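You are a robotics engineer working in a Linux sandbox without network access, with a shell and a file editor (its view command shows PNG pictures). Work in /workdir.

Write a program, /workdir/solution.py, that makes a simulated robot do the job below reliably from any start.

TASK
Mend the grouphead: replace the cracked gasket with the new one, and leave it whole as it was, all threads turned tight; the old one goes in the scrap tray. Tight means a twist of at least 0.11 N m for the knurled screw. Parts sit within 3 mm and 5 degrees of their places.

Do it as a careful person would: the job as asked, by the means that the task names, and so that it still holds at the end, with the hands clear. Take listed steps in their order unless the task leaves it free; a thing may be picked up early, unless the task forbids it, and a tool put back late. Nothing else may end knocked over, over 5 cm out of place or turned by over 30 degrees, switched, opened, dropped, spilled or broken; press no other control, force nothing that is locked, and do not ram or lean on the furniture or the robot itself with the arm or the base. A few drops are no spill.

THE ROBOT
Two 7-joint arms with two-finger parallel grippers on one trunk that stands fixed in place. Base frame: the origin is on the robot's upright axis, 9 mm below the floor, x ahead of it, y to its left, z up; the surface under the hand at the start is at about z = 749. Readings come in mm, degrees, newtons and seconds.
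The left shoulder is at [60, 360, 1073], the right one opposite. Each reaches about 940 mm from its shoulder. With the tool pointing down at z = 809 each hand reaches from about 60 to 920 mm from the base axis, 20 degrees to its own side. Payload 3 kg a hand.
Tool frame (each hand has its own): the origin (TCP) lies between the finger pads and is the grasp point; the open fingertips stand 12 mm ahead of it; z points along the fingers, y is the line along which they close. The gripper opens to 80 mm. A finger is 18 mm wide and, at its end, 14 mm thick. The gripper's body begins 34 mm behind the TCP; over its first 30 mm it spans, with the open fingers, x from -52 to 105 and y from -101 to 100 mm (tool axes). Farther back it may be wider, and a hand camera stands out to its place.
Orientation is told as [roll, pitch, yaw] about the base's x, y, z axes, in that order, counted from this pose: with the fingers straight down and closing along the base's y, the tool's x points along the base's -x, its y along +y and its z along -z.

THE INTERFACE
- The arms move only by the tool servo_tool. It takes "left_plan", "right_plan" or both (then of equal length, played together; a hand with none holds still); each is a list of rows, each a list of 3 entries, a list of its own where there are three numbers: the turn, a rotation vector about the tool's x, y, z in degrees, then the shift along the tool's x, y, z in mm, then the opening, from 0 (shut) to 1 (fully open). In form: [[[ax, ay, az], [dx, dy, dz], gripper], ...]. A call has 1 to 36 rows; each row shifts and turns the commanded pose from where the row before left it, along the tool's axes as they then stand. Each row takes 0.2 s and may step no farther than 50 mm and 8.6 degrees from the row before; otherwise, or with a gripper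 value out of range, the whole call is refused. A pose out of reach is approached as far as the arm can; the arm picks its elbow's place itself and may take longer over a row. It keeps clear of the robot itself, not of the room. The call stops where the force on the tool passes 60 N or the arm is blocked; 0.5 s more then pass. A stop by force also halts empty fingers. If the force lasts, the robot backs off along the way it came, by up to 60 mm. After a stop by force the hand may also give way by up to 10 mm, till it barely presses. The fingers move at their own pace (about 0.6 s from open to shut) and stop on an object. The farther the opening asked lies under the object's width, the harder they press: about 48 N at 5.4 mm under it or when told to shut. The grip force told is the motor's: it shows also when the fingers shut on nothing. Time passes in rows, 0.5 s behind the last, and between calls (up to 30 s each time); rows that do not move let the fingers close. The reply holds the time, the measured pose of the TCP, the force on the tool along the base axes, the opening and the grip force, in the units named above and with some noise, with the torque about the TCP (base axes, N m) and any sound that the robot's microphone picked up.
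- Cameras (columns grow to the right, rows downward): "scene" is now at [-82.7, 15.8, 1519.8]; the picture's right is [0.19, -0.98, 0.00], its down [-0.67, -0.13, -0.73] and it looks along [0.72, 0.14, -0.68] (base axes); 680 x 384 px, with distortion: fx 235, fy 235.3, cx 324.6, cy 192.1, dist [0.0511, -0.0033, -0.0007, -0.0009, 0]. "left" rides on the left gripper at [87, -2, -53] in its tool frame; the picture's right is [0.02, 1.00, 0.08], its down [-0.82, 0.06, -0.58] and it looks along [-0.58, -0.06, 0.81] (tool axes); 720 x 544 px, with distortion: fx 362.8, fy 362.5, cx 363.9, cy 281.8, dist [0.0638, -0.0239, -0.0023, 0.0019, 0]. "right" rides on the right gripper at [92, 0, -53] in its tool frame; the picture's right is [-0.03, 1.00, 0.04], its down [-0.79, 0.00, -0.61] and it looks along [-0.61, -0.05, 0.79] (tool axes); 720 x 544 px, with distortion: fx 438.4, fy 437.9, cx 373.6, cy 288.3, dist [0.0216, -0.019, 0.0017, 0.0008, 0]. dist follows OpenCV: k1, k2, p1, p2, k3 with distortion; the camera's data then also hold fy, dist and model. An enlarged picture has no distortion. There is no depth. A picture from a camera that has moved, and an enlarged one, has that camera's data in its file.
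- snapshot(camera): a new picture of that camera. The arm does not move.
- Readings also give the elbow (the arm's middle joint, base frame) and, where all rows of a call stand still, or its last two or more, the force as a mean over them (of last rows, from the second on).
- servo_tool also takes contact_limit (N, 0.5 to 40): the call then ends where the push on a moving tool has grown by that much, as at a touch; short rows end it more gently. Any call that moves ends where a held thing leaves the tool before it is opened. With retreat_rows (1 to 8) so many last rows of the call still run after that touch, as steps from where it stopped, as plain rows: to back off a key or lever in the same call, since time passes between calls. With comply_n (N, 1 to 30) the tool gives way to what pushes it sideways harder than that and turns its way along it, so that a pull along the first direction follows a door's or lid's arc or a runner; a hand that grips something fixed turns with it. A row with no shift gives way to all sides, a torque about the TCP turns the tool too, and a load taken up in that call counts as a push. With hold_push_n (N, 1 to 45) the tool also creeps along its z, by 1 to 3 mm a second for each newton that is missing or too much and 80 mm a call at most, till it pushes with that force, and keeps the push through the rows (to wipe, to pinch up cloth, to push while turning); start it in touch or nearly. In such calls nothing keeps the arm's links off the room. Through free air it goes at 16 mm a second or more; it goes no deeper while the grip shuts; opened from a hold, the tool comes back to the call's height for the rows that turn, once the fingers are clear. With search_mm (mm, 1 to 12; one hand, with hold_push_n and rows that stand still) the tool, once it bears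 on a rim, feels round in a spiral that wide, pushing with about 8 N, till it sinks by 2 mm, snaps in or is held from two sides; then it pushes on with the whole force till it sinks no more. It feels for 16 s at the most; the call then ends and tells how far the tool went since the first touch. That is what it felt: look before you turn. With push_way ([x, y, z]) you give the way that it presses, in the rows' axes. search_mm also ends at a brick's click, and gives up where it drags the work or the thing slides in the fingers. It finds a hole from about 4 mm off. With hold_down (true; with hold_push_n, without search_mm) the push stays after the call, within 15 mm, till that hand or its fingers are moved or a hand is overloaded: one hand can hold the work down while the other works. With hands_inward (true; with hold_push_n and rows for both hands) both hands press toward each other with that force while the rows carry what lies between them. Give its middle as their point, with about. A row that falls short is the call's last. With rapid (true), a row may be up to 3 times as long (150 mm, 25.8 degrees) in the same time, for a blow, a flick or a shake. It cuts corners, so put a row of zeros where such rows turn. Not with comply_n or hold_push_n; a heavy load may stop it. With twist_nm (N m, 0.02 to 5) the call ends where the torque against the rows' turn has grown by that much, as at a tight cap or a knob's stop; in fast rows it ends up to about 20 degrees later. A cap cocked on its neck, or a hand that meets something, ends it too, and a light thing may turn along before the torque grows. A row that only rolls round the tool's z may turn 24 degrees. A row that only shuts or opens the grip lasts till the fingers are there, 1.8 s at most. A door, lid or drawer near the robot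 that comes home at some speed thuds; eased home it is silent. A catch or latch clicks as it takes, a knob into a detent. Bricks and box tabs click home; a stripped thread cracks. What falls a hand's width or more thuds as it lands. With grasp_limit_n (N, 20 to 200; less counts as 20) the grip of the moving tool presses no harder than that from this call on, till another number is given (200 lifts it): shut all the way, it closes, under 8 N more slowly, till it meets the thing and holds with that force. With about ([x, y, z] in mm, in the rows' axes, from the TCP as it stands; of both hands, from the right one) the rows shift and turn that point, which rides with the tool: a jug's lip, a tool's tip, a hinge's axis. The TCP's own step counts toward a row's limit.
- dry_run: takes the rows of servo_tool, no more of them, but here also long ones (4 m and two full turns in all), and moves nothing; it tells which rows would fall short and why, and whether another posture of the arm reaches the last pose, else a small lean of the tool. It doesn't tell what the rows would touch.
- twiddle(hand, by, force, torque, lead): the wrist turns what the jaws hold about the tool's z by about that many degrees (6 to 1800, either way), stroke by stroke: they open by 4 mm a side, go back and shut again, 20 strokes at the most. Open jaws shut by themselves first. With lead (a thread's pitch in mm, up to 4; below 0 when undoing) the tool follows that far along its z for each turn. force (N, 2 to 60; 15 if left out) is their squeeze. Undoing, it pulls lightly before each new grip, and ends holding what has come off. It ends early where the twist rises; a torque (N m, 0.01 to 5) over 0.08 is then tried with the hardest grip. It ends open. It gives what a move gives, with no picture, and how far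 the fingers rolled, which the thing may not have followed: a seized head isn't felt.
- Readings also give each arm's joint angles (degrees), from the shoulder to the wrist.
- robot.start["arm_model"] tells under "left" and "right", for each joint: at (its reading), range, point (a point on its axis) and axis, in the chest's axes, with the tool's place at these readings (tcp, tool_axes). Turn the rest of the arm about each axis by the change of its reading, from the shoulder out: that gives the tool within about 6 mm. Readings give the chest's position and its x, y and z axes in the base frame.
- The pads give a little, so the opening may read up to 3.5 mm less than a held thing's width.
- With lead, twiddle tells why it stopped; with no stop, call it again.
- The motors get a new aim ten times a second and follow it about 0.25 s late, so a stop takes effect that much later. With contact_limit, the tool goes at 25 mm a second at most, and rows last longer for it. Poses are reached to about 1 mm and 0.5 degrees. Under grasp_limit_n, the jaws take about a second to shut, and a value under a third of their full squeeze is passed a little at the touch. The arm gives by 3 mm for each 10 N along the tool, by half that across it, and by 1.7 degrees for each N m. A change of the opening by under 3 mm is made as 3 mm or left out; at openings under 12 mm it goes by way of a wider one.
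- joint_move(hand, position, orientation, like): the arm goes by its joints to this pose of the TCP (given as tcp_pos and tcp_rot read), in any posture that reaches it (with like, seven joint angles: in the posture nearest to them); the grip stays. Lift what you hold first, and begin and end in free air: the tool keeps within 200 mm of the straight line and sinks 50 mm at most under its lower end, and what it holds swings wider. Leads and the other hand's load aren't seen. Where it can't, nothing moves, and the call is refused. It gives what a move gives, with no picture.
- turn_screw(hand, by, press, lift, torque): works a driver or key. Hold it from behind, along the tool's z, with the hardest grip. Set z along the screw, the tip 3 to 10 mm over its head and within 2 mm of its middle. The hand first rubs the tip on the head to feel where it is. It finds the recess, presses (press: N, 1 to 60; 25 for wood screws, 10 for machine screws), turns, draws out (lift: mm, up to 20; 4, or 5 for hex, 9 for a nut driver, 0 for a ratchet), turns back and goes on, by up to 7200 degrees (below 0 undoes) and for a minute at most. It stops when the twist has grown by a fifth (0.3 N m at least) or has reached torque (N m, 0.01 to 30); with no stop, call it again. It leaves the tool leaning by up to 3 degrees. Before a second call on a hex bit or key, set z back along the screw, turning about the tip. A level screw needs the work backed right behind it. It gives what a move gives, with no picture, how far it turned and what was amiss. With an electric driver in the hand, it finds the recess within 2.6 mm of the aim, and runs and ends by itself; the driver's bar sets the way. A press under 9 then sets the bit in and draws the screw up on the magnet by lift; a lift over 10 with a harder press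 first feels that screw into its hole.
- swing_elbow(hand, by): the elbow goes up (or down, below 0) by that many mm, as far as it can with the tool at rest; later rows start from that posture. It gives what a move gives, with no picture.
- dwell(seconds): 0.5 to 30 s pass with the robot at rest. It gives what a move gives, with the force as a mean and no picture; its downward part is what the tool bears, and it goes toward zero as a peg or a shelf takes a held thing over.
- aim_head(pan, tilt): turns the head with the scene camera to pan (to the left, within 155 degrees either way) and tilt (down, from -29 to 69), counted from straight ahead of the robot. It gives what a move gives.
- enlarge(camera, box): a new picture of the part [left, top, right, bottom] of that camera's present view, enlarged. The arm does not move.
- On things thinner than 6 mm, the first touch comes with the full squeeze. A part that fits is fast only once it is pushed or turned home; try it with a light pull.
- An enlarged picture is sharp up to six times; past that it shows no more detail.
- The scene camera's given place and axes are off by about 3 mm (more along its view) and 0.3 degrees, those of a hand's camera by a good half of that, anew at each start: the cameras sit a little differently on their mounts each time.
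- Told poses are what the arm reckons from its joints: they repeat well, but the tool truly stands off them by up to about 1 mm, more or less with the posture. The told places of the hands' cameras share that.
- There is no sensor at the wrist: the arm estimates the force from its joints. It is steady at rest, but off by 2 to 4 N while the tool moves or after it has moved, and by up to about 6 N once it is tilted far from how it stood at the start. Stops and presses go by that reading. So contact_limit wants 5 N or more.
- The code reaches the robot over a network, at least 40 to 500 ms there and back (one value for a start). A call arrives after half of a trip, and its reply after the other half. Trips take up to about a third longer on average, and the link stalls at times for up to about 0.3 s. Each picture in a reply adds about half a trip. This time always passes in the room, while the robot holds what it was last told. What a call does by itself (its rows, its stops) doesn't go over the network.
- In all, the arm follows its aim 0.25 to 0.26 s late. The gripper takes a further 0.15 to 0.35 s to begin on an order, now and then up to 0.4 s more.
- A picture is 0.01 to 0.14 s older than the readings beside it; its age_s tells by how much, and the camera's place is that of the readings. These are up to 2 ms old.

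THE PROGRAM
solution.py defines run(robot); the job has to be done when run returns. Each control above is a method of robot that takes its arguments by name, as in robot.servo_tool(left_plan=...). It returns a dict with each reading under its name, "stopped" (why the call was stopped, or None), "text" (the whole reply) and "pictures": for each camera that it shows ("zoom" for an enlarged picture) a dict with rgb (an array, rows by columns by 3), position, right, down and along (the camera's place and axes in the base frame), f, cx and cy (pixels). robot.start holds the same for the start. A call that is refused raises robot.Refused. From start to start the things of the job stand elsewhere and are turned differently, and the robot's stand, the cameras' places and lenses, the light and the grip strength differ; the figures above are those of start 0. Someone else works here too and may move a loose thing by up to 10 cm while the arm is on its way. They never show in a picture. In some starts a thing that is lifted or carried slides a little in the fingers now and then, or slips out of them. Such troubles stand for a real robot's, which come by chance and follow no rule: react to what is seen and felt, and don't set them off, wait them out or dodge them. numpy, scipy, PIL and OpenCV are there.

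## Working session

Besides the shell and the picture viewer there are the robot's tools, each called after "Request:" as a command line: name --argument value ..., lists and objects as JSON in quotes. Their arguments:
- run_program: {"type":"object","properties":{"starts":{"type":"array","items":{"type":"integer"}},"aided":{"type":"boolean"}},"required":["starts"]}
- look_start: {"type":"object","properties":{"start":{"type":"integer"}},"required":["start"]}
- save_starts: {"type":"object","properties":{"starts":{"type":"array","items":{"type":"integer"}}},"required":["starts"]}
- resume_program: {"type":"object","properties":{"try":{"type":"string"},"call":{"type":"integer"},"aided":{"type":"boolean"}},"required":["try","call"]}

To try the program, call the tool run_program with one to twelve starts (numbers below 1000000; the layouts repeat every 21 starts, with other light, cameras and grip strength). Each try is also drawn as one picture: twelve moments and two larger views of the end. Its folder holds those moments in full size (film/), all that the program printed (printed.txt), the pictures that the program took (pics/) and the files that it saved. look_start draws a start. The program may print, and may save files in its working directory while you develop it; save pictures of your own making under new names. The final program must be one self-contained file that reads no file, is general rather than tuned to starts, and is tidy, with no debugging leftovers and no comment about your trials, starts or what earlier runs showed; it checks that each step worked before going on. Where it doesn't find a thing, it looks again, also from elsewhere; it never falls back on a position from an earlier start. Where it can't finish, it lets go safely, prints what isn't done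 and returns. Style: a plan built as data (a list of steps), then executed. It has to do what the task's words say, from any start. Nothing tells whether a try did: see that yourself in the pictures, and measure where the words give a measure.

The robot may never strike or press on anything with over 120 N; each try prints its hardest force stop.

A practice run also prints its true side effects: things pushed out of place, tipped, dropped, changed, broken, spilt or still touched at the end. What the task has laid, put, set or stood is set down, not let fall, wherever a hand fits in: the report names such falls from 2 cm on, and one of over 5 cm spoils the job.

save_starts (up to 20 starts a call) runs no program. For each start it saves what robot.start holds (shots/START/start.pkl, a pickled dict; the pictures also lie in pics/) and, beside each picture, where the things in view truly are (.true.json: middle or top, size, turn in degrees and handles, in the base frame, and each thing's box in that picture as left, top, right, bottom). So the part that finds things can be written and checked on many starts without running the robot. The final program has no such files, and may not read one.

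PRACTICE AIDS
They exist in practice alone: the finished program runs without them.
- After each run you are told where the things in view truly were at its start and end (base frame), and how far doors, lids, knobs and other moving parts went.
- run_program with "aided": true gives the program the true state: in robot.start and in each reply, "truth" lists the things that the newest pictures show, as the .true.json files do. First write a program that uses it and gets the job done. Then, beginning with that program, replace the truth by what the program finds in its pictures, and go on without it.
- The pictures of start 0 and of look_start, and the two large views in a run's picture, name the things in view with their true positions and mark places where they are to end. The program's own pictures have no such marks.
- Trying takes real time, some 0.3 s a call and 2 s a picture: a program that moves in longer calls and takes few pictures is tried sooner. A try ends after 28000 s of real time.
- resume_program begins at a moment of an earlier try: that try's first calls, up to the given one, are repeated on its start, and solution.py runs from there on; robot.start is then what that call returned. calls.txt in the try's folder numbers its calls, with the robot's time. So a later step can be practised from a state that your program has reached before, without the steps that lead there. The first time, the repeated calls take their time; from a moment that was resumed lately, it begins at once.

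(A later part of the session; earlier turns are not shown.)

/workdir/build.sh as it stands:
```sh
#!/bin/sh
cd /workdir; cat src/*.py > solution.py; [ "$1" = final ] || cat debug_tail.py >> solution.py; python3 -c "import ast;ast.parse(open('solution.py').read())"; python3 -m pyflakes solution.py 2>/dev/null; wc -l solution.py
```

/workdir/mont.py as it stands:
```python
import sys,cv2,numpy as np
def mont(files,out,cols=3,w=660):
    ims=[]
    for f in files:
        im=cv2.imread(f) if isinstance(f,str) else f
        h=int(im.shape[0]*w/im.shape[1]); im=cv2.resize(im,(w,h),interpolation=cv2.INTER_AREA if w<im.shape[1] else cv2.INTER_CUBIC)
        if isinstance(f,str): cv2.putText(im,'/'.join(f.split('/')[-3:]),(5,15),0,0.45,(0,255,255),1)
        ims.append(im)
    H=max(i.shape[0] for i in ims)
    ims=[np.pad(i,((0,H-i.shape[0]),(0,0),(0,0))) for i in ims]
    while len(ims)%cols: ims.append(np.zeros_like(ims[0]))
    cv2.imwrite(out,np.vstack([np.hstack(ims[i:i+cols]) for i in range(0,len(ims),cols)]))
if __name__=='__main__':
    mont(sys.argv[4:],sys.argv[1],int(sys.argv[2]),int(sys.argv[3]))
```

```bash
cd /workdir && sed -n 360,700p src/40_job.py; cat debug_tail.py exp_lib.py exp.sh
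```

```text
            arm.go(at(arm.pos, above), rpy, 4.0)
        return False

    # ------------------------------------------------------------ the gaskets

    def pull_gasket(self):
        """Grips the gasket in the seat at a notch, with one finger in the narrow gap between it and the post."""
        arm, hold = self.worker, Hold(self.worker, -self.worker.side)
        pos, rpy = hold.pose(self.axis, self.level(SEAT), self.yaw, self.size)
        notch = heading(self.yaw + 90.0 * arm.side)
        self.travel(arm, at(pos + notch, self.level(POST_TOP) + TIP + 5), rpy, SEAT_OPENING)
        for outward in (0.8, -0.2, 1.8, -1.2):
            arm.go(at(pos + outward * notch, arm.pos[2] + 2), rpy, 2.0)
            arm.feel(pos + outward * notch, rpy, 8.0)
            if arm.pos[2] < pos[2] + 3:
                return hold if self.grip_wall(arm) else None
        return None

    def grip_wall(self, arm):
        if abs(arm.grip(0.0, 30) - self.size * (GASKET_OUTER - GASKET_INNER)) < 3.5:
            return True
        arm.grip(SEAT_OPENING)
        return False

    def pick_gasket(self, gasket, holds):
        """Grips a loose gasket by its wall in the easiest of these ways. None if that did not work."""
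        arm, bottom = holds[0].arm, gasket.middle[2] - self.size * GASKET_HEIGHT / 2
        choices = [(hold, yaw) for hold in holds for yaw in np.arange(0.0, 360.0, 10.0)]
        rises = [self.size * GASKET_MIDDLE * gasket.spokes(yaw - 90.0 * hold.side)[2] for hold, yaw in choices]
        poses = [hold.pose(gasket.middle, bottom + rise, yaw, self.size) for (hold, yaw), rise in zip(choices, rises)]
        fingers = [[0.0, side * (WALL_OPENING / 2 + FINGER_THICK), TIP - 3.0] for side in (-1, 1)]
        best = self.best_pose(arm, poses, np.vstack([HAND_BODY, fingers]), np.array([h.lean for h, _ in choices]))
        if best is None:
            raise Failure("the gasket lies out of reach")
        pos, rpy = poses[best]
        self.travel(arm, pos + 16 * UP, rpy, WALL_OPENING)
        if arm.feel(pos - (10 if gasket.tilt < 6 else 2) * UP, rpy):
            arm.go(at(pos, arm.pos[2] + WALL_GAP - 0.05 * rpy[1]), rpy)
        if arm.pos[2] < pos[2] + 5 and self.grip_wall(arm):
            return choices[best][0]
        self.failed_grips.append(poses[best])
        return None

    def lay_gasket(self, hold, places, bottom):
        """Sets the held gasket down at the easiest of these places, each a middle and a yaw of the hand."""
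        poses = [hold.pose(middle, bottom, yaw, self.size) for middle, yaw in places]
        best = self.best_pose(hold.arm, poses, HAND_BODY)
        return best is not None and self.deliver(hold.arm, *poses[best], hold.load)

    def lay_between_hands(self, hold):
        spot = self.bench.free_spot(at([self.axis[0] - 190, 0], self.bench_z), self.arms)
        if self.lay_gasket(hold, [(spot, yaw) for yaw in np.arange(0.0, 360.0, 10.0)], self.bench_z):
            return spot
        self.put_down(hold.arm)
        return hold.arm.pos

    def lay_in_tray(self, hold, tray):
        corners = tray.bearing + np.arange(45.0, 360.0, 90.0)
        places = [(tray.middle - 4 * heading(corner), corner + 90.0 * hold.side) for corner in corners]
        return self.lay_gasket(hold, places, self.bench_z + TRAY_FLOOR)

    def insert_gasket(self, hold):
        """Lowers the held gasket into the seat, feeling round wherever it lands on the rim."""
        arm = hold.arm
        pos, rpy = hold.pose(self.axis, self.level(SEAT), self.yaw, self.size)
        if not self.carry(arm, pos, rpy, hold.load):
            return False
        place = self.on_axis(SEAT + GASKET_HEIGHT / 2)
        expected = place + arm.pos - pos
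        view = arm.look(expected, 55.0)
        gasket, share = fit_walls(view, redness(view), Round(expected, UP), self.size, GASKET_WALLS)
        if share < 0.35 or gasket.tilt > 5:
            return False
        post = find_post(view, self.on_axis(POST_TOP), self.size)
        pos = arm.pos + at(place if post is None else post, place[2]) - gasket.middle
        for shift in NUDGES:
            arm.settle(pos + shift + 20 * UP, rpy)
            arm.feel(pos + shift - 5 * UP, rpy, 7.0)
            if not arm.holding:
                break
            if arm.pos[2] < pos[2] + 3.0:
                arm.opening = SEAT_OPENING
                arm.go(arm.aim_pos + 0.8 * heading(self.yaw + 90.0 * arm.side), rpy, 0.2)
                arm.go(arm.aim_pos + 30 * UP, rpy, 4.0)
                return True
            arm.go(at(arm.pos, pos[2] + 20), rpy, 5.0)
        return False

    # ------------------------------------------------------------ the screen

    def pick_screen(self, screen):
        """Grips the screen by its upper edge, which is the flange if it is upturned."""
        if screen.tilt < 90:
            normal, radius, height = screen.normal, SCREEN_RADIUS, SCREEN_GRIP
        else:
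            normal, radius, height = -screen.normal, FLANGE_RADIUS, self.size * SCREEN_HEIGHT + FLANGE_GRIP
        turns = np.arange(-180.0, 180.0, 180.0 if apart(screen.middle, self.axis) < 15 else 15.0)
        poses = [(screen.middle + height * normal, facing(normal, self.yaw + turn)) for turn in turns]
        fingers = [[0.0, side * (radius + 14), TIP - 2.0] for side in (-1, 1)]
        best = self.best_pose(self.worker, poses, np.vstack([HAND_BODY, fingers]), 0.2 * np.abs(turns))
        if best is None:
            raise Failure("the screen lies out of reach")
        return self.grip_across(screen, *poses[best], radius)

    def turn_screen_over(self):
        """Turns the held, upturned screen by stages: it is gripped anew lying flat, and again standing on its edge."""
        arm, spot = self.worker, self.spot_aside(50.0)
        yaws = [arm.yaw_for(spot, wrist) for wrist in np.arange(-180.0, 100.0, 15.0)]
        costs = sum(self.pose_costs(arm, [(spot + 25 * UP, np.array([0.0, lean, yaw])) for yaw in yaws], HAND_BODY)
                    for lean in (-42.0, LEAN_MOST))
        yaw = yaws[np.argmin(costs)]
        for lean, next_lean in ((0.0, -LEAN_BACK), (LEAN_MOST, -42.0), (LEAN_MOST, None)):
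            pos, rpy = self.resting_pose(spot, np.array([0.0, lean, yaw]), SCREEN_PROFILE)
            screen = self.held.moved(tool_axes(rpy), pos)
            if not self.deliver(arm, pos, rpy, TURNING_LOAD) or next_lean is None:
                break
            rpy[1], flange = next_lean, screen.middle - self.size * SCREEN_HEIGHT * screen.normal
            if not self.grip_across(screen, flange - FLANGE_GRIP * tool_axes(rpy)[:, 2], rpy, FLANGE_RADIUS):
                break

    def lay_screen_aside(self):
        arm = self.worker
        if self.held.normal[2] > 0:
            self.turn_screen_over()
        else:
            self.deliver(arm, *self.resting_pose(self.spot_aside(10.0), upright(self.yaw), SCREEN_PROFILE), LOAD)
        self.put_down(arm)
        self.screen_at = at(arm.pos, self.level(SCREEN_HEIGHT))

    def place_screen(self):
        arm, rpy, place = self.worker, upright(self.yaw), self.on_axis(SCREEN_TOP)
        if self.held.normal[2] > 0 or not self.carry(arm, place, rpy, LOAD):
            return False
        expected = arm.pos - SCREEN_GRIP * UP
        found = find_screen(arm.look(expected, 40.0), expected, self.size)
        if found and found[0].tilt > 6:
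            return False
        pos = place + arm.pos - (found[0].middle if found else expected)
        arm.settle(pos + 5 * UP, rpy)
        arm.feel(pos - 4 * UP, rpy)
        self.let_go(arm)
        self.screen_at = place
        return True

    # ------------------------------------------------------------ the steps

    def find_grouphead(self):
        for pan in (0.0, 15.0, -15.0):
            for mark in self.survey(pan).fixture_marks():
                self.worker = self.arm_for(mark)
                _, screen = self.screen_near(at(mark, self.level(SCREEN_TOP)), 50.0)
                if screen:
                    self.worker, self.screen_at = self.arm_for(screen.middle), screen.middle
                    return
        raise Failure("the grouphead is nowhere to be seen")

    def sight_screen(self, guess, stations):
        arm, sightings = self.worker, []
        for wrist, height in stations:
            pos = arm.within_reach(guess + height * UP, spare=4.0)
            self.travel(arm, pos, upright(arm.yaw_for(pos, wrist)), FULL_OPEN)
            view = arm.look(guess, 42.0)
            found = find_screen(view, guess, self.size)
            if found:
                sightings.append((view, *found[1:]))
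        if len(sightings) < 2:
            raise Failure("the group screen cannot be measured")
        return sightings

    def measure_grouphead(self):
        """Views from all round give the axis, the size and the camera's error; a touch gives the height."""
        arm = self.worker
        sightings = self.sight_screen(self.screen_at, ((0, 130), (-80, 90), (-165, 60)))
        arm.mount_error, top, self.size = calibrate(sightings, self.screen_at)
        rpy = upright(arm.rpy[2])
        self.travel(arm, top + (TIP + 14) * UP, rpy, self.round_head)
        if not arm.feel(top + (TIP - 12) * UP, rpy, 5.0):
            raise Failure("the group screen is not where it was seen")
        top = at(top, arm.pos[2] - TIP)
        sightings += self.sight_screen(top, ((-165, 20), (-90, 20), (90, 20), (0, 20)))
        arm.mount_error, top, self.size = calibrate(sightings, top, height_doubt=0.05)
        self.bench_z = top[2] - self.size * SCREEN_TOP
        self.axis, self.screen_at = at(top, self.bench_z), top
        self.yaw = plate_bearing(self.look_at(arm, top, 130.0), self.on_axis(PLATE_TOP))

    def undo_screw(self):
        self.survey()
        for _ in range(9):
            self.straddle_head(self.feel_head())
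            if "come off" in self.twiddle(-1800, force=40, lead=-0.85 * self.size * THREAD_PITCH):
                self.worker.opening, self.held = 0.0, Round(SCREW_GRIP * UP, -UP)
                return
        raise Failure("the screw does not come out of its thread")

    def stand_screw_aside(self):
        self.set_screw_aside(0.0)
        for _ in range(4):
            screw = self.see_screw()
            if screw.middle[2] < self.level(SEAT):
                return
            if screw.tilt == 0 and apart(screw.middle, self.axis) < 2.5:
                self.undo_screw()
                self.set_screw_aside(0.0)
            elif (tilt := self.pick_screw(screw)) is not None:
                self.set_screw_aside(tilt)
        raise Failure("the screw does not come off the grouphead")

    def remove_screen(self):
        for _ in range(5):
            self.survey()
            screen = self.see_screen()
            if screen.tilt == 0 and screen.middle[2] < self.level(SEAT):
                return
            if self.pick_screen(screen):
                self.lay_screen_aside()
        raise Failure("the screen does not come off")

    def remove_gasket(self):
        for _ in range(5):
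            arm, tray, _ = self.see_tray(self.worker)
            self.see_post()
            hold = self.pull_gasket()
            if hold and arm is hold.arm and self.lay_in_tray(hold, tray):
                self.old_at = tray.middle
            elif hold:
                self.old_at = self.lay_between_hands(hold)
            if self.old_at is not None and not self.in_seat(darkness):
                return
        raise Failure("the cracked gasket does not come out")

    def scrap_gasket(self):
        for _ in range(7):
            tray_arm, tray, view = self.see_tray(self.worker)
            gasket = find_gasket(view, darkness, at(tray.middle, self.level(GASKET_HEIGHT)), self.size, 40.0)
            if gasket and gasket.tilt < 8 and tray.room_at(gasket.middle) > 0.75 * self.size * GASKET_OUTER:
                return
            arm, gasket = self.see_gasket(darkness, tray_arm, self.old_at)
            hold = self.pick_gasket(gasket, [Hold(arm, side, lean) for side in (1, -1) for lean in LEANS])
            if hold and not (arm is tray_arm and self.lay_in_tray(hold, tray)):
                self.old_at = self.lay_between_hands(hold)
        raise Failure("the cracked gasket does not get into the scrap tray")

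    def fit_gasket(self):
        self.see_post()
        for _ in range(8):
            arm, gasket = self.see_gasket(redness, self.worker)
            direct = arm is self.worker and arm.spare_reach(gasket.middle + TIP * UP) > 10 and gasket.tilt < 4
            holds = [Hold(arm, -arm.side)] if direct else [Hold(arm, side, lean) for side in (1, -1) for lean in LEANS]
            hold = self.pick_gasket(gasket, holds)
            if hold and direct:
                self.insert_gasket(hold)
            if arm.holding:
                self.lay_between_hands(hold)
            elif self.in_seat(redness):
                return
        raise Failure("the new gasket does not go into its seat")

    def refit_screen(self):
        for _ in range(6):
            screen = self.see_screen()
            if screen.tilt == 0 and np.linalg.norm(screen.middle - self.on_axis(SCREEN_TOP)) < 1.6:
                return
            self.see_post()
            self.survey()
            if self.pick_screen(self.see_screen()) and not self.place_screen():
                self.lay_screen_aside()
        raise Failure("the screen does not go back into its place")

    def refit_screw(self):
        for _ in range(9):
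            self.refit_screen()
            self.survey()
            screw = self.see_screw()
            tilt = self.pick_screw(screw)
            if tilt is None:
                continue
            if screw.tilt > 0 or not self.insert_screw():
                self.set_screw_aside(tilt)
            elif self.feel_head() > 3.0:
                return
        raise Failure("the screw does not go back into its hole")

    def tighten_screw(self):
        rise = self.feel_head()
        for _ in range(12):
            self.straddle_head(rise)
            stopped = self.twiddle(1800, force=20, lead=0.95 * self.size * THREAD_PITCH, torque=TWIST_LEAST)
            rise = self.feel_head()
            if rise < -2.5 or "nothing" in stopped:
                self.refit_screw()
                rise = self.feel_head()
            elif stopped and rise < 2.0:
                self.straddle_head(rise)
                if self.turn_home() > TWIST_LEAST:
                    return
        raise Failure("the screw does not come tight")

    def clear_hands(self):
        for arm in self.arms:
            self.put_down(arm)
            arm.park()


PLAN = [
    ("find the grouphead", Job.find_grouphead),
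    ("measure the grouphead", Job.measure_grouphead),
    ("undo the knurled screw", Job.undo_screw),
    ("stand the screw aside", Job.stand_screw_aside),
    ("lift off the screen", Job.remove_screen),
    ("take out the cracked gasket", Job.remove_gasket),
    ("put the cracked gasket in the scrap tray", Job.scrap_gasket),
    ("fit the new gasket", Job.fit_gasket),
    ("put back the screen", Job.refit_screen),
    ("put back the screw", Job.refit_screw),
    ("turn the screw tight", Job.tighten_screw),
    ("clear the hands", Job.clear_hands),
]


def run(robot):
    job = Job(robot)
    for number, (name, step) in enumerate(PLAN):
        try:
            step(job)
        except (Failure, robot.Refused) as trouble:
            print(f"Stopped: {trouble}. Not done: {'; '.join(name for name, _ in PLAN[number:])}.")
            job.clear_hands()
            return
        print(f"Done: {name}.")


_run = run
def run(robot):
    import sys, traceback
    np.set_printoptions(precision=2, suppress=True, linewidth=200)
    log = open('log.txt', 'w'); joints = open('joints.txt', 'w')
    class Tee:
        def __init__(s, o): s.o = o
        def write(s, t):
            if t.startswith(('Stopped', 'Done: clear')): s.o.write(t[:110] + '\n')
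            log.write(t); log.flush()
        def flush(s): s.o.flush()
    class P:
        Refused = robot.Refused
        start = robot.start
        n = 0
        def __getattr__(s, name):
            f = getattr(robot, name)
            def g(**k):
                r = f(**k); P.n += 1
                st = '>'.join(x.name for x in traceback.extract_stack()[:-1] if x.filename.endswith('solution.py') and x.name not in ('run', 'play', 'follow', '<listcomp>'))
                h = k.get('hand') or ('left' if 'left_plan' in k else 'right' if 'right_plan' in k else None)
                t = '%d t%.0f %s %s ' % (P.n, r.get('time', -1), st, name if name != 'servo_tool' else '')
                if h: t += '%s %s %s w%.1f F%s M%.2f %s %s' % (h[0], r[h + '_tcp_pos'], r[h + '_tcp_rot'], r[h + '_width'], r[h + '_wrist_force'], r[h + '_moment'][2], 'e%.0f ' % r[h + '_elbow'][2] + (r['stopped'] or '').replace('the force on the tool changed by as much as was asked','TOUCH').split('; the commanded')[0], {a: b for a, b in r.items() if 'sound' in a or 'heard' in a} or '')
                t += ' '.join(l[:160] for l in r.get('text', '').split('\n') if not l.startswith(('time', 'left_', 'right_', 'chest', 'head', 'stopped', 'pic', 'left joints', 'right joints')) and name not in ('snapshot', 'enlarge'))
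                log.write(t + '\n'); log.flush()
                if h: print(P.n, h, r[h + '_joint angles'], r[h + '_elbow'], file=joints, flush=True)
                return r
            return g
    def short(v):
        if isinstance(v, Round): return 'R(%s t%.1f b%.0f)' % (v.middle, v.tilt, bearing(v.normal))
        if isinstance(v, (tuple, list)): return '(' + ' '.join(short(x) for x in v[:4]) + ')'
        if isinstance(v, np.ndarray): return str(v) if v.size < 8 else '#%d' % len(v)
        if isinstance(v, Arm): return v.name
        if isinstance(v, Hold): return 'H(%s %d %d)' % (v.arm.name, v.side, v.lean)
        if isinstance(v, View): return ''
        return '%.2f' % v if isinstance(v, float) else str(v)
    def watch(f, name):
        def play(*a, **k):
            r = f(*a, **k)
            if not (name.startswith('fit_') and sys._getframe(1).f_code.co_name in ('<genexpr>', '<listcomp>', 'best_walls')):
                log.write('= %s %s\n' % (name, short(r)))
            if name == 'measure_grouphead': j = a[0]; print('measured', j.axis, j.size, j.yaw, j.worker.mount_error)
            return r
        return play
    for n in 'find_screen find_screw find_head fit_walls find_upturned_screen find_gasket find_post find_tray'.split(): globals()[n] = watch(globals()[n], n)
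    for n in 'measure_grouphead see_screen in_seat feel_head turn_home pick_screw pick_screen insert_screw insert_gasket pick_gasket pull_gasket carry deliver'.split(): setattr(Job, n, watch(getattr(Job, n), n))
    PLAN[:] = [(n, getattr(Job, f.__name__, f)) for n, f in PLAN]
    o = sys.stdout; sys.stdout = Tee(o)
    try: _run(P())
    finally: sys.stdout = o
def T(robot,cam,names=('knurled screw','group screen')):
    r=robot.snapshot(camera=cam)
    return ' '.join('%s %s t%s'%(t['name'].split()[1],[int(v) for v in t['centre']],t.get('tilt')) for t in r['truth'] if t['name'] in names)
def J(robot,axis,size,yaw,err,hand):
    j=Job(robot); j.axis=np.array(axis,float); j.bench_z=axis[2]; j.size=size; j.yaw=yaw
    j.worker=j.arms[hand]; j.worker.mount_error=np.array(err); j.screen_at=j.on_axis(SCREEN_TOP)
    if j.worker.width<20: j.worker.opening=0.0
    return j
#!/bin/sh
# experiment: library + given run() from stdin
cd /workdir; cat src/*.py > solution.py; cat >> solution.py; cat debug_tail.py >> solution.py
```

```bash
cd /workdir && ./build.sh && ls runs | tail -30
```

```text
1491 solution.py
038_start101
039_start101
040_start120
040_start121
040_start122
040_start123
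040_start124
040_start125
041_start124
042_start124
043_start126
043_start128
043_start131
043_start132
043_start134
043_start135
043_start136
043_start140
044_start127
044_start129
044_start130
044_start133
044_start137
044_start138
044_start139
044_start141
044_start142
044_start149
045_start131
046_start131
```

Request:
run_program --starts '[143,144,145,146,137,142]'

```text
start 143: the program ran to its end; ended at 898 s after 346 calls; force stops 0; side effects: none; picture: runs/047_start143/film.png
truly, at the start (base frame, mm): new gasket middle [799.0, -156.0, 754.0], turned 179.0 degrees; group screen middle [750.0, 8.0, 816.0], turned -86.0 degrees; knurled screw middle [750.0, 8.0, 824.0], turned -86.0 degrees; cracked gasket middle [750.0, 8.0, 803.0], turned -86.0 degrees; scrap tray top [718.0, 245.0, 753.0], turned -70.0 degrees; screw holder middle [674.0, -185.0, 758.0], turned -135.0 degrees; scrap tray middle [718.0, 245.0, 763.0], turned -70.0 degrees; returned grouphead middle [777.0, 9.0, 790.0], turned -86.0 degrees
truly, at the end (base frame, mm): new gasket middle [750.0, 8.0, 803.0], turned 170.0 degrees; group screen middle [750.0, 8.0, 816.0], turned -87.0 degrees; knurled screw middle [750.0, 8.0, 824.0], turned 24.0 degrees; cracked gasket middle [716.0, 241.0, 758.0], turned -115.0 degrees; scrap tray top [718.0, 245.0, 753.0], turned -70.0 degrees
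Done: clear the hands.

start 144: the program ran to its end; ended at 865 s after 322 calls; force stops 0; side effects: none; picture: runs/047_start144/film.png
truly, at the start (base frame, mm): new gasket middle [774.0, -209.0, 745.0], turned 3.0 degrees; group screen middle [766.0, 6.0, 810.0], turned -97.0 degrees; knurled screw middle [766.0, 6.0, 818.0], turned -97.0 degrees; cracked gasket middle [766.0, 6.0, 797.0], turned -97.0 degrees; scrap tray top [759.0, 259.0, 745.0], turned -113.0 degrees; screw holder middle [608.0, -162.0, 749.0], turned -154.0 degrees; scrap tray middle [759.0, 259.0, 755.0], turned -113.0 degrees
truly, at the end (base frame, mm): new gasket middle [766.0, 6.0, 797.0], turned -78.0 degrees; group screen middle [766.0, 5.0, 810.0], turned -98.0 degrees; knurled screw middle [766.0, 6.0, 818.0], turned -82.0 degrees; cracked gasket middle [761.0, 254.0, 749.0], turned -67.0 degrees; scrap tray top [759.0, 259.0, 745.0], turned -113.0 degrees
Done: clear the hands.

start 145: the program ran to its end; ended at 982 s after 325 calls; force stops 0; side effects: none; picture: runs/047_start145/film.png
truly, at the start (base frame, mm): new gasket middle [747.0, -53.0, 735.0], turned -166.0 degrees; group screen middle [753.0, 244.0, 796.0], turned -77.0 degrees; knurled screw middle [753.0, 244.0, 804.0], turned -77.0 degrees; cracked gasket middle [753.0, 244.0, 784.0], turned -77.0 degrees; scrap tray top [675.0, 483.0, 734.0], turned -84.0 degrees; screw holder middle [714.0, 82.0, 738.0], turned -30.0 degrees; scrap tray middle [675.0, 483.0, 744.0], turned -84.0 degrees; returned grouphead middle [779.0, 250.0, 770.0], turned -77.0 degrees
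truly, at the end (base frame, mm): new gasket middle [752.0, 244.0, 784.0], turned 11.0 degrees; group screen middle [752.0, 244.0, 796.0], turned -77.0 degrees; knurled screw middle [753.0, 244.0, 804.0], turned -35.0 degrees; cracked gasket middle [678.0, 481.0, 739.0], turned -43.0 degrees; scrap tray top [675.0, 483.0, 734.0], turned -84.0 degrees; scrap tray middle [675.0, 483.0, 744.0], turned -84.0 degrees
Done: clear the hands.

start 146: the program ran to its end; ended at 876 s after 324 calls; force stops 0; side effects: none; picture: runs/047_start146/film.png
truly, at the start (base frame, mm): new gasket middle [764.0, -75.0, 737.0], turned 76.0 degrees; group screen middle [773.0, 71.0, 793.0], turned -92.0 degrees; knurled screw middle [773.0, 71.0, 801.0], turned -92.0 degrees; cracked gasket middle [773.0, 71.0, 782.0], turned -92.0 degrees; scrap tray top [755.0, 345.0, 737.0], turned -104.0 degrees; screw holder middle [615.0, -55.0, 757.0], turned -60.0 degrees; scrap tray middle [755.0, 345.0, 746.0], turned -104.0 degrees; returned grouphead middle [798.0, 70.0, 770.0], turned -92.0 degrees
truly, at the end (base frame, mm): new gasket middle [774.0, 72.0, 782.0], turned 121.0 degrees; group screen middle [774.0, 72.0, 793.0], turned -123.0 degrees; knurled screw middle [773.0, 72.0, 801.0], turned -22.0 degrees; cracked gasket middle [756.0, 342.0, 741.0], turned -59.0 degrees; scrap tray top [756.0, 345.0, 737.0], turned -104.0 degrees
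Done: clear the hands.

start 137: the program ran to its end; ended at 814 s after 347 calls; force stops 0; side effects: none; picture: runs/047_start137/film.png
truly, at the start (base frame, mm): new gasket middle [802.0, -117.0, 747.0], turned 68.0 degrees; group screen middle [784.0, 128.0, 807.0], turned -75.0 degrees; knurled screw middle [784.0, 128.0, 816.0], turned -75.0 degrees; cracked gasket middle [784.0, 128.0, 795.0], turned -75.0 degrees; scrap tray top [725.0, 356.0, 747.0], turned -74.0 degrees; screw holder middle [682.0, -42.0, 750.0], turned -64.0 degrees; scrap tray middle [725.0, 356.0, 757.0], turned -74.0 degrees; returned grouphead middle [810.0, 135.0, 782.0], turned -75.0 degrees
truly, at the end (base frame, mm): new gasket middle [784.0, 131.0, 804.0], turned 64.0 degrees; group screen middle [617.0, 179.0, 750.0], turned -75.0 degrees; cracked gasket middle [649.0, 67.0, 747.0], turned 10.0 degrees; scrap tray top [730.0, 360.0, 747.0], turned -75.0 degrees
Stopped: the new gasket does not go into its seat. Not done: fit the new gasket; put back the screen; put back

start 142: the program ran to its end; ended at 993 s after 358 calls; force stops 0; side effects: none; picture: runs/047_start142/film.png
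truly, at the start (base frame, mm): new gasket middle [792.0, -271.0, 740.0], turned -62.0 degrees; group screen middle [768.0, -116.0, 804.0], turned -92.0 degrees; knurled screw middle [768.0, -116.0, 813.0], turned -92.0 degrees; cracked gasket middle [768.0, -116.0, 791.0], turned -92.0 degrees; scrap tray top [753.0, 122.0, 739.0], turned -103.0 degrees; scrap tray middle [753.0, 122.0, 749.0], turned -103.0 degrees; screw holder middle [676.0, -281.0, 744.0], turned -69.0 degrees; returned grouphead middle [796.0, -117.0, 777.0], turned -92.0 degrees
truly, at the end (base frame, mm): new gasket middle [767.0, -116.0, 791.0], turned -175.0 degrees; group screen middle [769.0, -115.0, 804.0], turned -93.0 degrees; knurled screw middle [768.0, -115.0, 813.0], turned -161.0 degrees; cracked gasket middle [751.0, 121.0, 744.0], turned -110.0 degrees; scrap tray top [753.0, 122.0, 739.0], turned -103.0 degrees
Done: clear the hands.
```

```bash
cd /workdir && cat lg.sh sm.py && grep -n -E '^(=|Done|measured|Stopped)' runs/047_start137/log.txt | cut -c1-150 | sed -n 1,140p
```

```text
#!/bin/sh
# lg.sh RUN from to
awk -v a=$2 -v b=$3 '{ if ($2 ~ /^t-?[0-9]/) n=$1; if (n>=a && n<=b) print }' runs/$1/log.txt | grep -v '>park>' | grep -v 'survey.*\(aim_head\|snapshot\)' | sed 's/^\([0-9]* t[-0-9]*\) [a-z_]*>/\1 /; s/>go  / /; s/, /,/g; s/stopped in row/row/; s/ (\(left\|right\) hand)//' | cut -c1-${4:-200}
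import sys,glob,re
for d in sorted(glob.glob('runs/%s_*'%sys.argv[1])):
    L=open(d+'/log.txt').read().split('\n'); o=[]
    for l in L:
        w=l.split()
        if l.startswith('Done'): o.append('|')
        elif l.startswith('= ') and (w[2] in('None','False')) and w[1]!='measure_grouphead': o.append(w[1]+'-')
        elif l.startswith(('= turn_home','= in_seat')): o.append(w[2])
        elif l.startswith('= find_screw') and ' t0.0' not in l: o.append('screw'+re.search(r' t\d+',l)[0])
        elif l.startswith(('= pick_gasket','= pull_gasket')): o.append(w[2][2]+w[4][:-1])
        elif l.startswith('= pick_screw'): o.append('P')
        elif 'insert_screw>screw_in_hand' in l: o.append('i')
        elif 'insert_gasket>feel' in l: o.append('g')
        elif 'held thing' in l: o.append('SLIP@'+w[0])
        elif 'out of reach' in l: o.append('REACH@'+w[0])
        elif 'passed its limit' in l: o.append('FORCE@'+w[0])
        elif 'blocked' in l: o.append('BLOCK@'+w[0])
        elif 'travel>go' in l and 'TOUCH' in l: o.append('TT@'+w[0])
        elif 'thud' in l: o.append('THUD@'+w[0])
    print(d.split('start')[1],' '.join(o).replace('| |','||').replace('| |','||'))
10:= find_tray Tray(middle=array([723.43, 358.25, 745.  ]), bearing=16.260204315185547, width=126.95999908447266)
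14:= find_screen (R([783.67 131.68 818.04] t0.2 b11) #245 #245)
15:Done: find the grouphead.
18:= find_screen (R([783.4  131.78 818.5 ] t0.2 b30) #248 #248)
21:= find_screen (R([786.4  130.11 817.51] t0.3 b-13) #241 #241)
24:= find_screen (R([785.26 126.61 817.57] t0.3 b-92) #236 #236)
31:= find_screen (R([784.19 129.36 815.95] t0.1 b-72) #209 #209)
36:= find_screen (R([783.97 129.4  815.81] t0.2 b-87) #207 #207)
41:= find_screen (R([784.29 129.02 816.09] t0.1 b-50) #209 #209)
46:= find_screen (R([783.8  128.89 815.91] t0.2 b-40) #209 #209)
49:= measure_grouphead None
50:measured [784.05 129.19 742.09] 1.0099301896477684 14.5 [-2.48 -0.47  1.61  0.08  0.08  0.05]
51:Done: measure the grouphead.
56:= find_tray Tray(middle=array([726.3 , 359.84, 742.09]), bearing=16.260204315185547, width=127.3599967956543)
62:= feel_head -0.10
72:= feel_head 2.10
82:= feel_head 4.50
87:Done: undo the knurled screw.
90:= carry True
92:= find_head R([595.34 274.85 767.41] t0.3 b70)
105:= find_screw R([595.43 275.97 755.97] t0.0 b0)
106:Done: stand the screw aside.
112:= find_tray Tray(middle=array([726.24, 359.78, 742.09]), bearing=16.389541625976562, width=127.42631149291992)
116:= find_screen (R([783.31 129.17 814.87] t0.2 b-35) #256 #256)
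117:= see_screen R([783.36 129.15 814.8 ] t0.0 b0)
123:= pick_screen True
126:= carry True
131:= deliver True
137:= find_tray Tray(middle=array([726.24, 359.78, 742.09]), bearing=16.389541625976562, width=127.42631149291992)
142:= find_screen (R([616.43 179.66 757.59] t0.1 b-20) #256 #256)
143:= see_screen R([616.51 179.63 757.44] t0.0 b0)
144:Done: lift off the screen.
150:= find_tray Tray(middle=array([726.3 , 359.84, 742.09]), bearing=16.260204315185547, width=127.3599967956543)
154:= find_tray Tray(middle=array([725.05, 356.2 , 742.09]), bearing=15.945395469665527, width=124.86073303222656)
157:= find_post [783.05 128.99 812.78]
160:= find_post [783.65 129.79 812.78]
169:= pull_gasket H(left -1 0)
172:= carry True
177:= deliver True
182:= fit_walls (R([783.35 129.39 795.11] t0.0 b0) 0.00)
185:= fit_walls (R([783.35 129.39 795.11] t0.0 b0) 0.00)
186:= in_seat False
187:Done: take out the cracked gasket.
193:= find_tray Tray(middle=array([726.64, 359.65, 742.09]), bearing=16.260204315185547, width=127.11999893188477)
197:= find_tray Tray(middle=array([725.53, 356.04, 742.09]), bearing=15.945394515991211, width=124.99810791015625)
198:= find_gasket R([728.61 354.46 749.26] t2.0 b-180)
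199:Done: put the cracked gasket in the scrap tray.
202:= find_post [783.35 128.89 812.78]
205:= find_post [783.65 129.59 812.78]
211:= find_tray Tray(middle=array([726.67, 359.57, 742.09]), bearing=16.260204315185547, width=126.95999908447266)
215:= find_gasket R([ 802.68 -115.88  748.96] t1.5 b13)
218:= find_gasket R([ 803.07 -115.84  747.55] t0.5 b-9)
225:= pick_gasket H(right 1 0)
228:= carry True
233:= deliver True
239:= find_tray Tray(middle=array([726.82, 359.61, 742.09]), bearing=16.26020622253418, width=127.1199951171875)
243:= find_gasket R([646.22  68.76 746.92] t1.1 b-48)
246:= find_gasket R([646.55  68.82 746.12] t0.5 b-42)
253:= pick_gasket H(left -1 0)
256:= carry True
258:= fit_walls (R([783.6  129.29 822.91] t1.1 b-145) 0.81)
259:= find_post [783.8  129.24 812.78]
266:= insert_gasket True
271:= fit_walls (R([785.1  131.07 794.92] t15.2 b-64) 0.61)
274:= fit_walls (R([782.62 131.41 794.56] t14.7 b-121) 0.56)
275:= in_seat False
281:= find_tray Tray(middle=array([726.64, 359.65, 742.09]), bearing=16.260204315185547, width=127.11999893188477)
285:= find_gasket R([783.72 131.42 804.15] t14.9 b-90)
288:= find_gasket R([783.99 131.45 802.89] t14.7 b-91)
294:= pick_gasket None
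299:= fit_walls (R([785.17 130.97 795.3 ] t15.1 b-64) 0.61)
302:= fit_walls (R([782.58 131.54 794.74] t14.9 b-119) 0.57)
303:= in_seat False
309:= find_tray Tray(middle=array([726.67, 359.57, 742.09]), bearing=16.260204315185547, width=126.95999908447266)
314:= find_gasket R([783.35 131.45 804.17] t15.1 b-90)
317:= find_gasket R([783.91 131.56 803.08] t14.7 b-91)
323:= pick_gasket None
328:= fit_walls (R([785.26 130.98 795.21] t15.2 b-65) 0.61)
331:= fit_walls (R([782.64 131.24 794.38] t14.4 b-121) 0.56)
332:= in_seat False
338:= find_tray Tray(middle=array([726.67, 359.57, 742.09]), bearing=16.260204315185547, width=126.95999908447266)
342:= find_gasket None
345:= find_gasket R([729.75 353.7  745.49] t7.1 b159)
348:= find_gasket R([729.02 354.57 748.24] t3.1 b162)
354:= pick_gasket None
359:= fit_walls (R([784.87 130.95 795.28] t15.1 b-66) 0.62)
362:= fit_walls (R([782.92 131.43 794.98] t15.0 b-120) 0.56)
363:= in_seat False
369:= find_tray Tray(middle=array([726.14, 362.54, 742.09]), bearing=16.699243545532227, width=126.81620025634766)
373:= find_gasket None
376:= find_gasket R([729.48 356.88 745.03] t7.4 b156)
379:= find_gasket R([728.96 357.67 748.48] t2.8 b169)
386:= pick_gasket H(left -1 0)
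389:= carry True
391:= fit_walls (R([779.45 132.39 823.86] t7.2 b135) 0.21)
392:= insert_gasket False
395:= carry True
400:= deliver True
406:= find_tray Tray(middle=array([731.05, 364.47, 742.09]), bearing=15.255120277404785, width=126.91028213500977)
411:= find_gasket R([783.83 131.16 803.74] t14.9 b-90)
414:= find_gasket R([783.81 131.49 803.05] t14.6 b-91)
420:= pick_gasket None
425:= fit_walls (R([785.09 131.01 795.37] t15.2 b-64) 0.61)
428:= fit_walls (R([782.47 131.25 794.26] t14.4 b-122) 0.56)
429:= in_seat False
435:= find_tray Tray(middle=array([730.87, 364.46, 742.09]), bearing=15.52410888671875, width=127.07732009887695)
439:= find_gasket R([783.68 131.32 804.23] t15.0 b-90)
442:= find_gasket R([784.17 131.39 803.  ] t14.7 b-91)
448:= pick_gasket None
453:= fit_walls (R([784.99 131.04 795.58] t15.4 b-65) 0.59)
456:= fit_walls (R([782.09 131.07 794.19] t14.2 b-122) 0.56)
457:= in_seat False
458:Stopped: the new gasket does not go into its seat. Not done: fit the new gasket; put back the screen; put back the screw; turn the screw tight; cl
```

View /workdir/runs/047_start137/film.png

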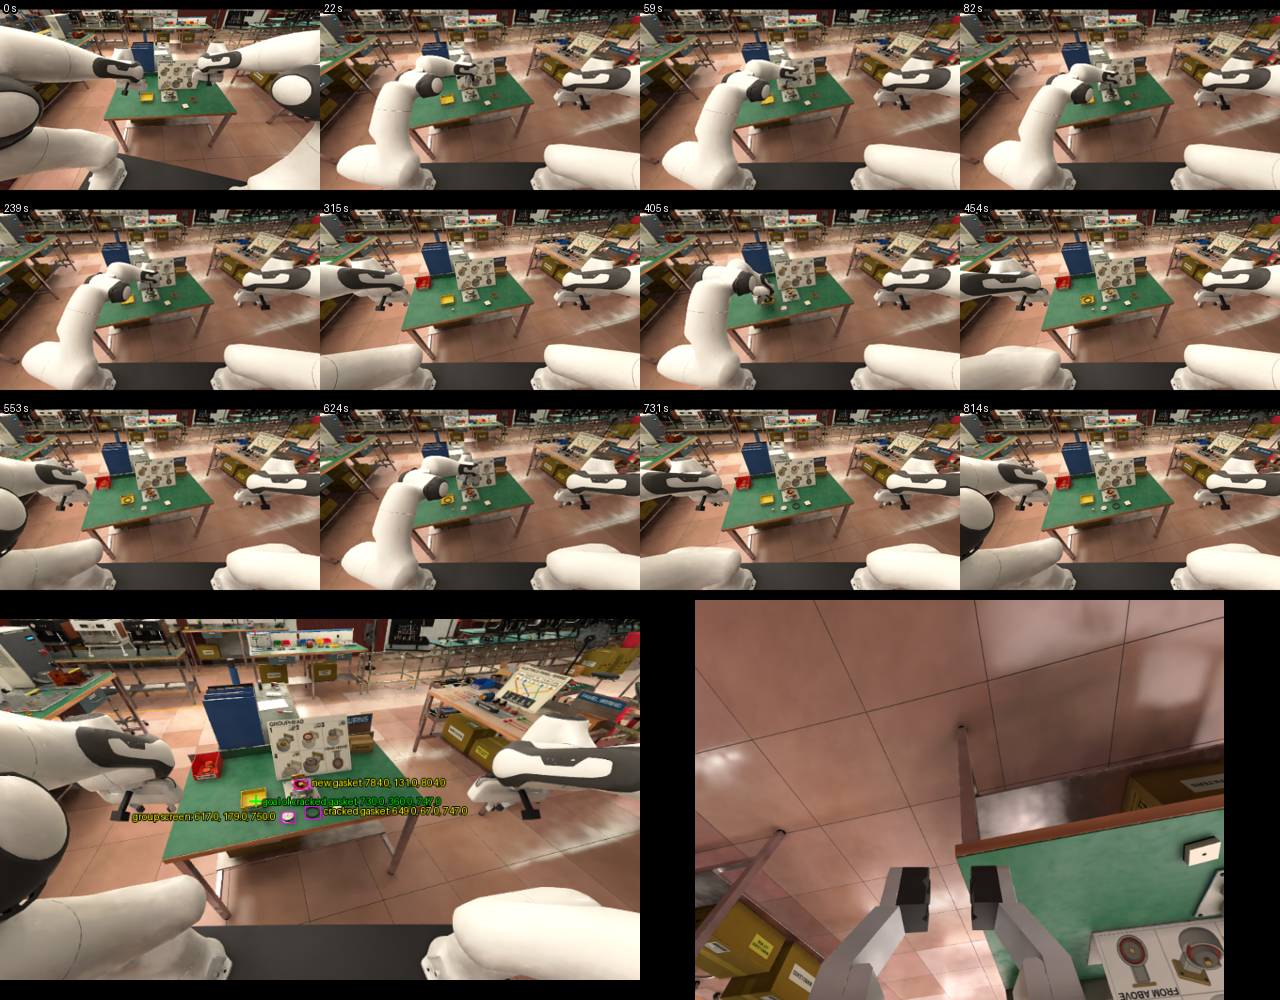

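```bash
cd /workdir && ./lg.sh 047_start137 196 236 210; ls runs/047_start137/pics | sed -n 1,400p | grep -v json | tr '\n' ' '
```

```text
196 t523 insert_gasket>carry  l [775.0,160.7,833.5] [0.2,0.0,14.5] w7.8 F[1.6,-0.1,1.1] M-0.04 e1204  
= carry True
197 t-1 insert_gasket>look>enlarged enlarge 
= fit_walls (R([783.6  129.29 822.91] t1.1 b-145) 0.81)
= find_post [783.8  129.24 812.78]
198 t525 insert_gasket>settle l [776.1,160.6,825.9] [0.2,-0.1,14.5] w7.8 F[3.6,-0.8,1.1] M0.00 e1199  
199 t526 insert_gasket>settle l [774.8,160.4,825.8] [0.2,-0.1,14.5] w7.8 F[2.4,-0.7,1.1] M-0.02 e1200  
200 t527 insert_gasket>settle l [774.9,160.7,825.8] [-0.3,0.0,14.5] w7.8 F[2.1,0.0,-1.1] M-0.12 e1201  
201 t531 insert_gasket>feel l [776.1,160.2,805.4] [-0.1,0.1,14.4] w7.8 F[1.6,0.2,1.2] M-0.10 e1188 row 17: TOUCH 
202 t533 insert_gasket l [775.4,160.9,805.8] [-0.2,0.1,14.4] w11.9 F[1.7,0.7,2.9] M-0.28 e1189  
203 t536 insert_gasket l [774.8,161.1,834.8] [0.0,0.0,14.4] w11.9 F[1.9,1.0,-2.2] M-0.09 e1205  
= insert_gasket True
204 t537 in_seat>look_at>travel>rise l [774.7,160.5,867.8] [0.0,0.0,14.3] w11.9 F[2.0,0.0,-2.5] M-0.22 e1221  
205 t538 in_seat>look_at>travel l [784.1,129.9,909.3] [0.2,0.1,-17.6] w11.9 F[2.5,0.0,-0.3] M-0.17 e1218  
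206 t540 in_seat>look_at>travel>grip  l [783.5,129.1,909.9] [0.2,0.0,-17.7] w79.9 F[0.8,1.2,0.3] M-0.21 e1218  
207 t-1 in_seat>look_at>look>enlarged enlarge 
= fit_walls (R([785.1  131.07 794.92] t15.2 b-64) 0.61)
208 t546 in_seat>look_at>travel l [783.3,129.1,910.2] [-0.2,0.1,-167.8] w79.9 F[0.9,0.4,-0.7] M0.05 e1213  
209 t-1 in_seat>look_at>look>enlarged enlarge 
= fit_walls (R([782.62 131.41 794.56] t14.7 b-121) 0.56)
= in_seat False
214 t-1 see_gasket>survey>enlarged enlarge 
= find_tray Tray(middle=array([726.64,359.65,742.09]),bearing=16.260204315185547,width=127.11999893188477)
215 t558 see_gasket>look_at>travel>unfold joint_move l [600.5,216.0,970.0] [-0.1,-0.1,-15.0] w79.9 F[3.2,0.3,-0.4] M-0.06 e1372  
216 t561 see_gasket>look_at>travel l [825.3,154.6,897.2] [0.0,-0.1,-15.0] w79.9 F[1.2,-0.1,-2.2] M-0.02 e1159  
217 t-1 see_gasket>look_at>look snapshot 
= find_gasket R([783.72 131.42 804.15] t14.9 b-90)
218 t563 see_gasket>look_at>travel l [784.3,131.7,894.9] [-0.1,-0.2,-17.2] w79.9 F[2.2,-1.3,-0.4] M-0.13 e1214  
219 t-1 see_gasket>look_at>look>enlarged enlarge 
= find_gasket R([783.99 131.45 802.89] t14.7 b-91)
220 t566 pick_gasket>travel l [784.1,163.4,867.4] [0.1,0.1,-0.1] w79.9 F[2.2,0.1,-0.6] M-0.13 e1213  
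221 t567 pick_gasket>travel>grip  l [784.1,163.5,867.4] [0.1,0.1,-0.1] w24.0 F[2.1,0.1,-0.5] M-0.12 e1213  
222 t569 pick_gasket>travel l [783.8,163.7,837.0] [0.1,0.1,-0.1] w24.0 F[3.2,-0.6,0.8] M-0.09 e1198  
223 t572 pick_gasket>feel l [784.3,163.5,825.8] [-0.2,-0.1,-0.1] w24.0 F[2.3,-0.9,-0.2] M0.00 e1193 row 12: TOUCH 
224 t573 pick_gasket l [783.3,164.4,827.8] [0.4,-0.1,-0.1] w24.0 F[2.8,-0.8,-1.8] M0.06 e1195  
= pick_gasket None
225 t575 in_seat>look_at>travel>rise l [783.6,164.6,868.3] [0.4,0.2,-0.1] w24.0 F[1.2,-0.5,-0.6] M-0.07 e1213  
226 t576 in_seat>look_at>travel l [783.4,129.5,910.2] [0.1,0.2,-17.6] w24.0 F[2.7,1.9,-2.9] M-0.17 e1219  
227 t578 in_seat>look_at>travel>grip  l [783.2,128.9,910.1] [0.0,0.2,-17.5] w79.9 F[2.1,1.4,-2.5] M-0.13 e1218  
228 t-1 in_seat>look_at>look>enlarged enlarge 
= fit_walls (R([785.17 130.97 795.3 ] t15.1 b-64) 0.61)
229 t583 in_seat>look_at>travel l [783.7,128.6,909.9] [0.1,-0.1,-167.6] w79.9 F[0.8,0.9,-0.7] M-0.20 e1210  
230 t-1 in_seat>look_at>look>enlarged enlarge 
= fit_walls (R([782.58 131.54 794.74] t14.9 b-119) 0.57)
= in_seat False
235 t-1 see_gasket>survey>enlarged enlarge 
= find_tray Tray(middle=array([726.67,359.57,742.09]),bearing=16.260204315185547,width=126.95999908447266)
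236 t595 see_gasket>look_at>travel>unfold joint_move l [600.6,215.9,969.6] [-0.1,0.1,-14.7] w79.9 F[2.1,0.9,-0.1] M-0.06 e1372  
000_left.png 000_right.png 000_scene.png 002_left.png 004_right.png 009_scene.png 010_zoom.png 014_zoom.png 016_zoom.png 019_zoom.png 021_zoom.png 029_zoom.png 034_zoom.png 039_zoom.png 044_zoom.png 046_left.png 050_scene.png 051_zoom.png 088_zoom.png 097_zoom.png 099_zoom.png 101_zoom.png 106_scene.png 107_zoom.png 110_zoom.png 126_scene.png 127_zoom.png 131_zoom.png 135_scene.png 136_zoom.png 139_left.png 141_zoom.png 143_zoom.png 163_zoom.png 165_zoom.png 170_scene.png 171_zoom.png 174_left.png 176_zoom.png 178_zoom.png 183_scene.png 184_zoom.png 187_right.png 189_zoom.png 206_scene.png 207_zoom.png 210_left.png 212_zoom.png 221_zoom.png 232_zoom.png 234_zoom.png 239_scene.png 240_zoom.png 243_left.png 245_zoom.png 254_zoom.png 256_zoom.png 261_scene.png 262_zoom.png 266_left.png 268_zoom.png 278_zoom.png 280_zoom.png 284_scene.png 285_zoom.png 288_left.png 290_left.png 292_zoom.png 301_zoom.png 304_zoom.png 308_scene.png 309_zoom.png 312_left.png 314_left.png 316_zoom.png 325_zoom.png 336_scene.png 337_zoom.png 341_left.png 343_zoom.png 352_zoom.png 354_zoom.png 359_scene.png 360_zoom.png 363_left.png 365_zoom.png 374_zoom.png 376_zoom.png 
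```

```bash
cd /workdir && P=runs/047_start137/pics; python3 mont.py m.png 3 520 $P/221_zoom.png $P/232_zoom.png $P/234_zoom.png $P/245_zoom.png $P/176_zoom.png $P/178_zoom.png; for s in 143 144 145 146 142; do grep -E 'insert_gasket(>feel|>go| )' runs/047_start$s/log.txt | grep -v '^=' | cut -c1-170; grep measured runs/047_start$s/log.txt; done
```

```text
199 t514 fit_gasket>insert_gasket>feel>go  l [748.2, 41.2, 812.8] [-0.2, 0.0, 3.4] w8.6 F[0.5, 1.2, 1.4] M0.18 e1175 stopped in row 17 (left hand): TOUCH 
200 t515 fit_gasket>insert_gasket>go  l [747.7, 42.0, 813.1] [-0.3, 0.0, 3.4] w11.4 F[2.0, 2.6, 2.6] M0.14 e1177  
201 t517 fit_gasket>insert_gasket>go  l [747.5, 42.5, 842.0] [-0.2, 0.1, 3.4] w11.6 F[1.5, 0.7, -0.3] M-0.12 e1193  
measured [750.19   8.08 749.05] 1.0270568051301954 3.5 [-0.64 -0.02 -1.86 -0.04  0.06  0.18]
200 t525 fit_gasket>insert_gasket>feel>go  l [769.6, 39.7, 806.0] [0.1, 0.0, -7.1] w8.5 F[0.9, 0.4, 0.8] M0.22 e1141 stopped in row 17 (left hand): TOUCH 
201 t527 fit_gasket>insert_gasket>go  l [769.9, 40.2, 806.3] [0.0, 0.0, -7.1] w11.4 F[1.2, 1.7, 2.5] M0.17 e1141  
202 t529 fit_gasket>insert_gasket>go  l [769.2, 41.0, 836.1] [0.1, 0.0, -7.1] w11.5 F[0.3, 1.0, -1.0] M-0.10 e1160  
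measured [765.94   5.55 740.37] 1.0712492399846216 -7.0 [-0.11 -0.42 -2.54  0.04  0.13  0.09]
201 t597 fit_gasket>insert_gasket>feel>go  l [745.2, 274.9, 793.8] [-0.1, -0.1, 12.9] w7.5 F[1.3, 1.2, 0.6] M0.04 e1232 stopped in row 17 (left hand): TOUCH 
202 t599 fit_gasket>insert_gasket>go  l [744.8, 275.3, 794.5] [0.3, 0.3, 12.8] w11.5 F[0.9, 1.7, 2.7] M-0.16 e1232  
203 t601 fit_gasket>insert_gasket>go  l [744.5, 275.1, 823.9] [0.4, 0.2, 12.9] w11.5 F[0.6, 0.0, -1.2] M-0.28 e1248  
measured [752.48 242.9  730.19] 1.0250760943922554 13.0 [-2.35 -0.79  0.01 -0.27 -0.07 -0.1 ]
201 t523 fit_gasket>insert_gasket>feel>go  l [775.3, 101.8, 792.5] [0.0, -0.2, -2.7] w7.0 F[1.9, -1.5, -0.2] M-0.04 e1162 stopped in row 17 (left hand): TOUCH 
202 t524 fit_gasket>insert_gasket>go  l [774.9, 102.1, 793.0] [0.0, 0.3, -2.3] w12.5 F[1.4, -0.8, 2.6] M0.03 e1161  
203 t526 fit_gasket>insert_gasket>go  l [775.2, 102.3, 822.2] [0.0, 0.3, -2.2] w12.1 F[-1.4, -0.7, -1.0] M-0.08 e1178  
measured [773.62  71.82 732.79] 0.932109103090007 -2.5 [-0.72  0.25  0.95 -0.03 -0.01  0.2 ]
212 t577 fit_gasket>insert_gasket>feel>go  r [765.1, -150.2, 799.3] [0.0, 0.1, -2.4] w8.6 F[1.2, -1.3, 0.5] M0.08 e1194 stopped in row 17 (right hand): TOUCH 
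213 t579 fit_gasket>insert_gasket>go  r [765.5, -151.1, 799.5] [0.1, 0.1, -2.9] w11.6 F[0.6, -1.1, -1.6] M0.06 e1194  
214 t582 fit_gasket>insert_gasket>go  r [765.0, -151.9, 828.3] [0.1, 0.1, -2.9] w11.8 F[0.3, -0.4, -2.6] M-0.20 e1211  
measured [ 767.46 -115.82  734.15] 1.0701784399599508 -2.5 [ 0.37  0.11  0.77  0.14 -0.12  0.13]
```

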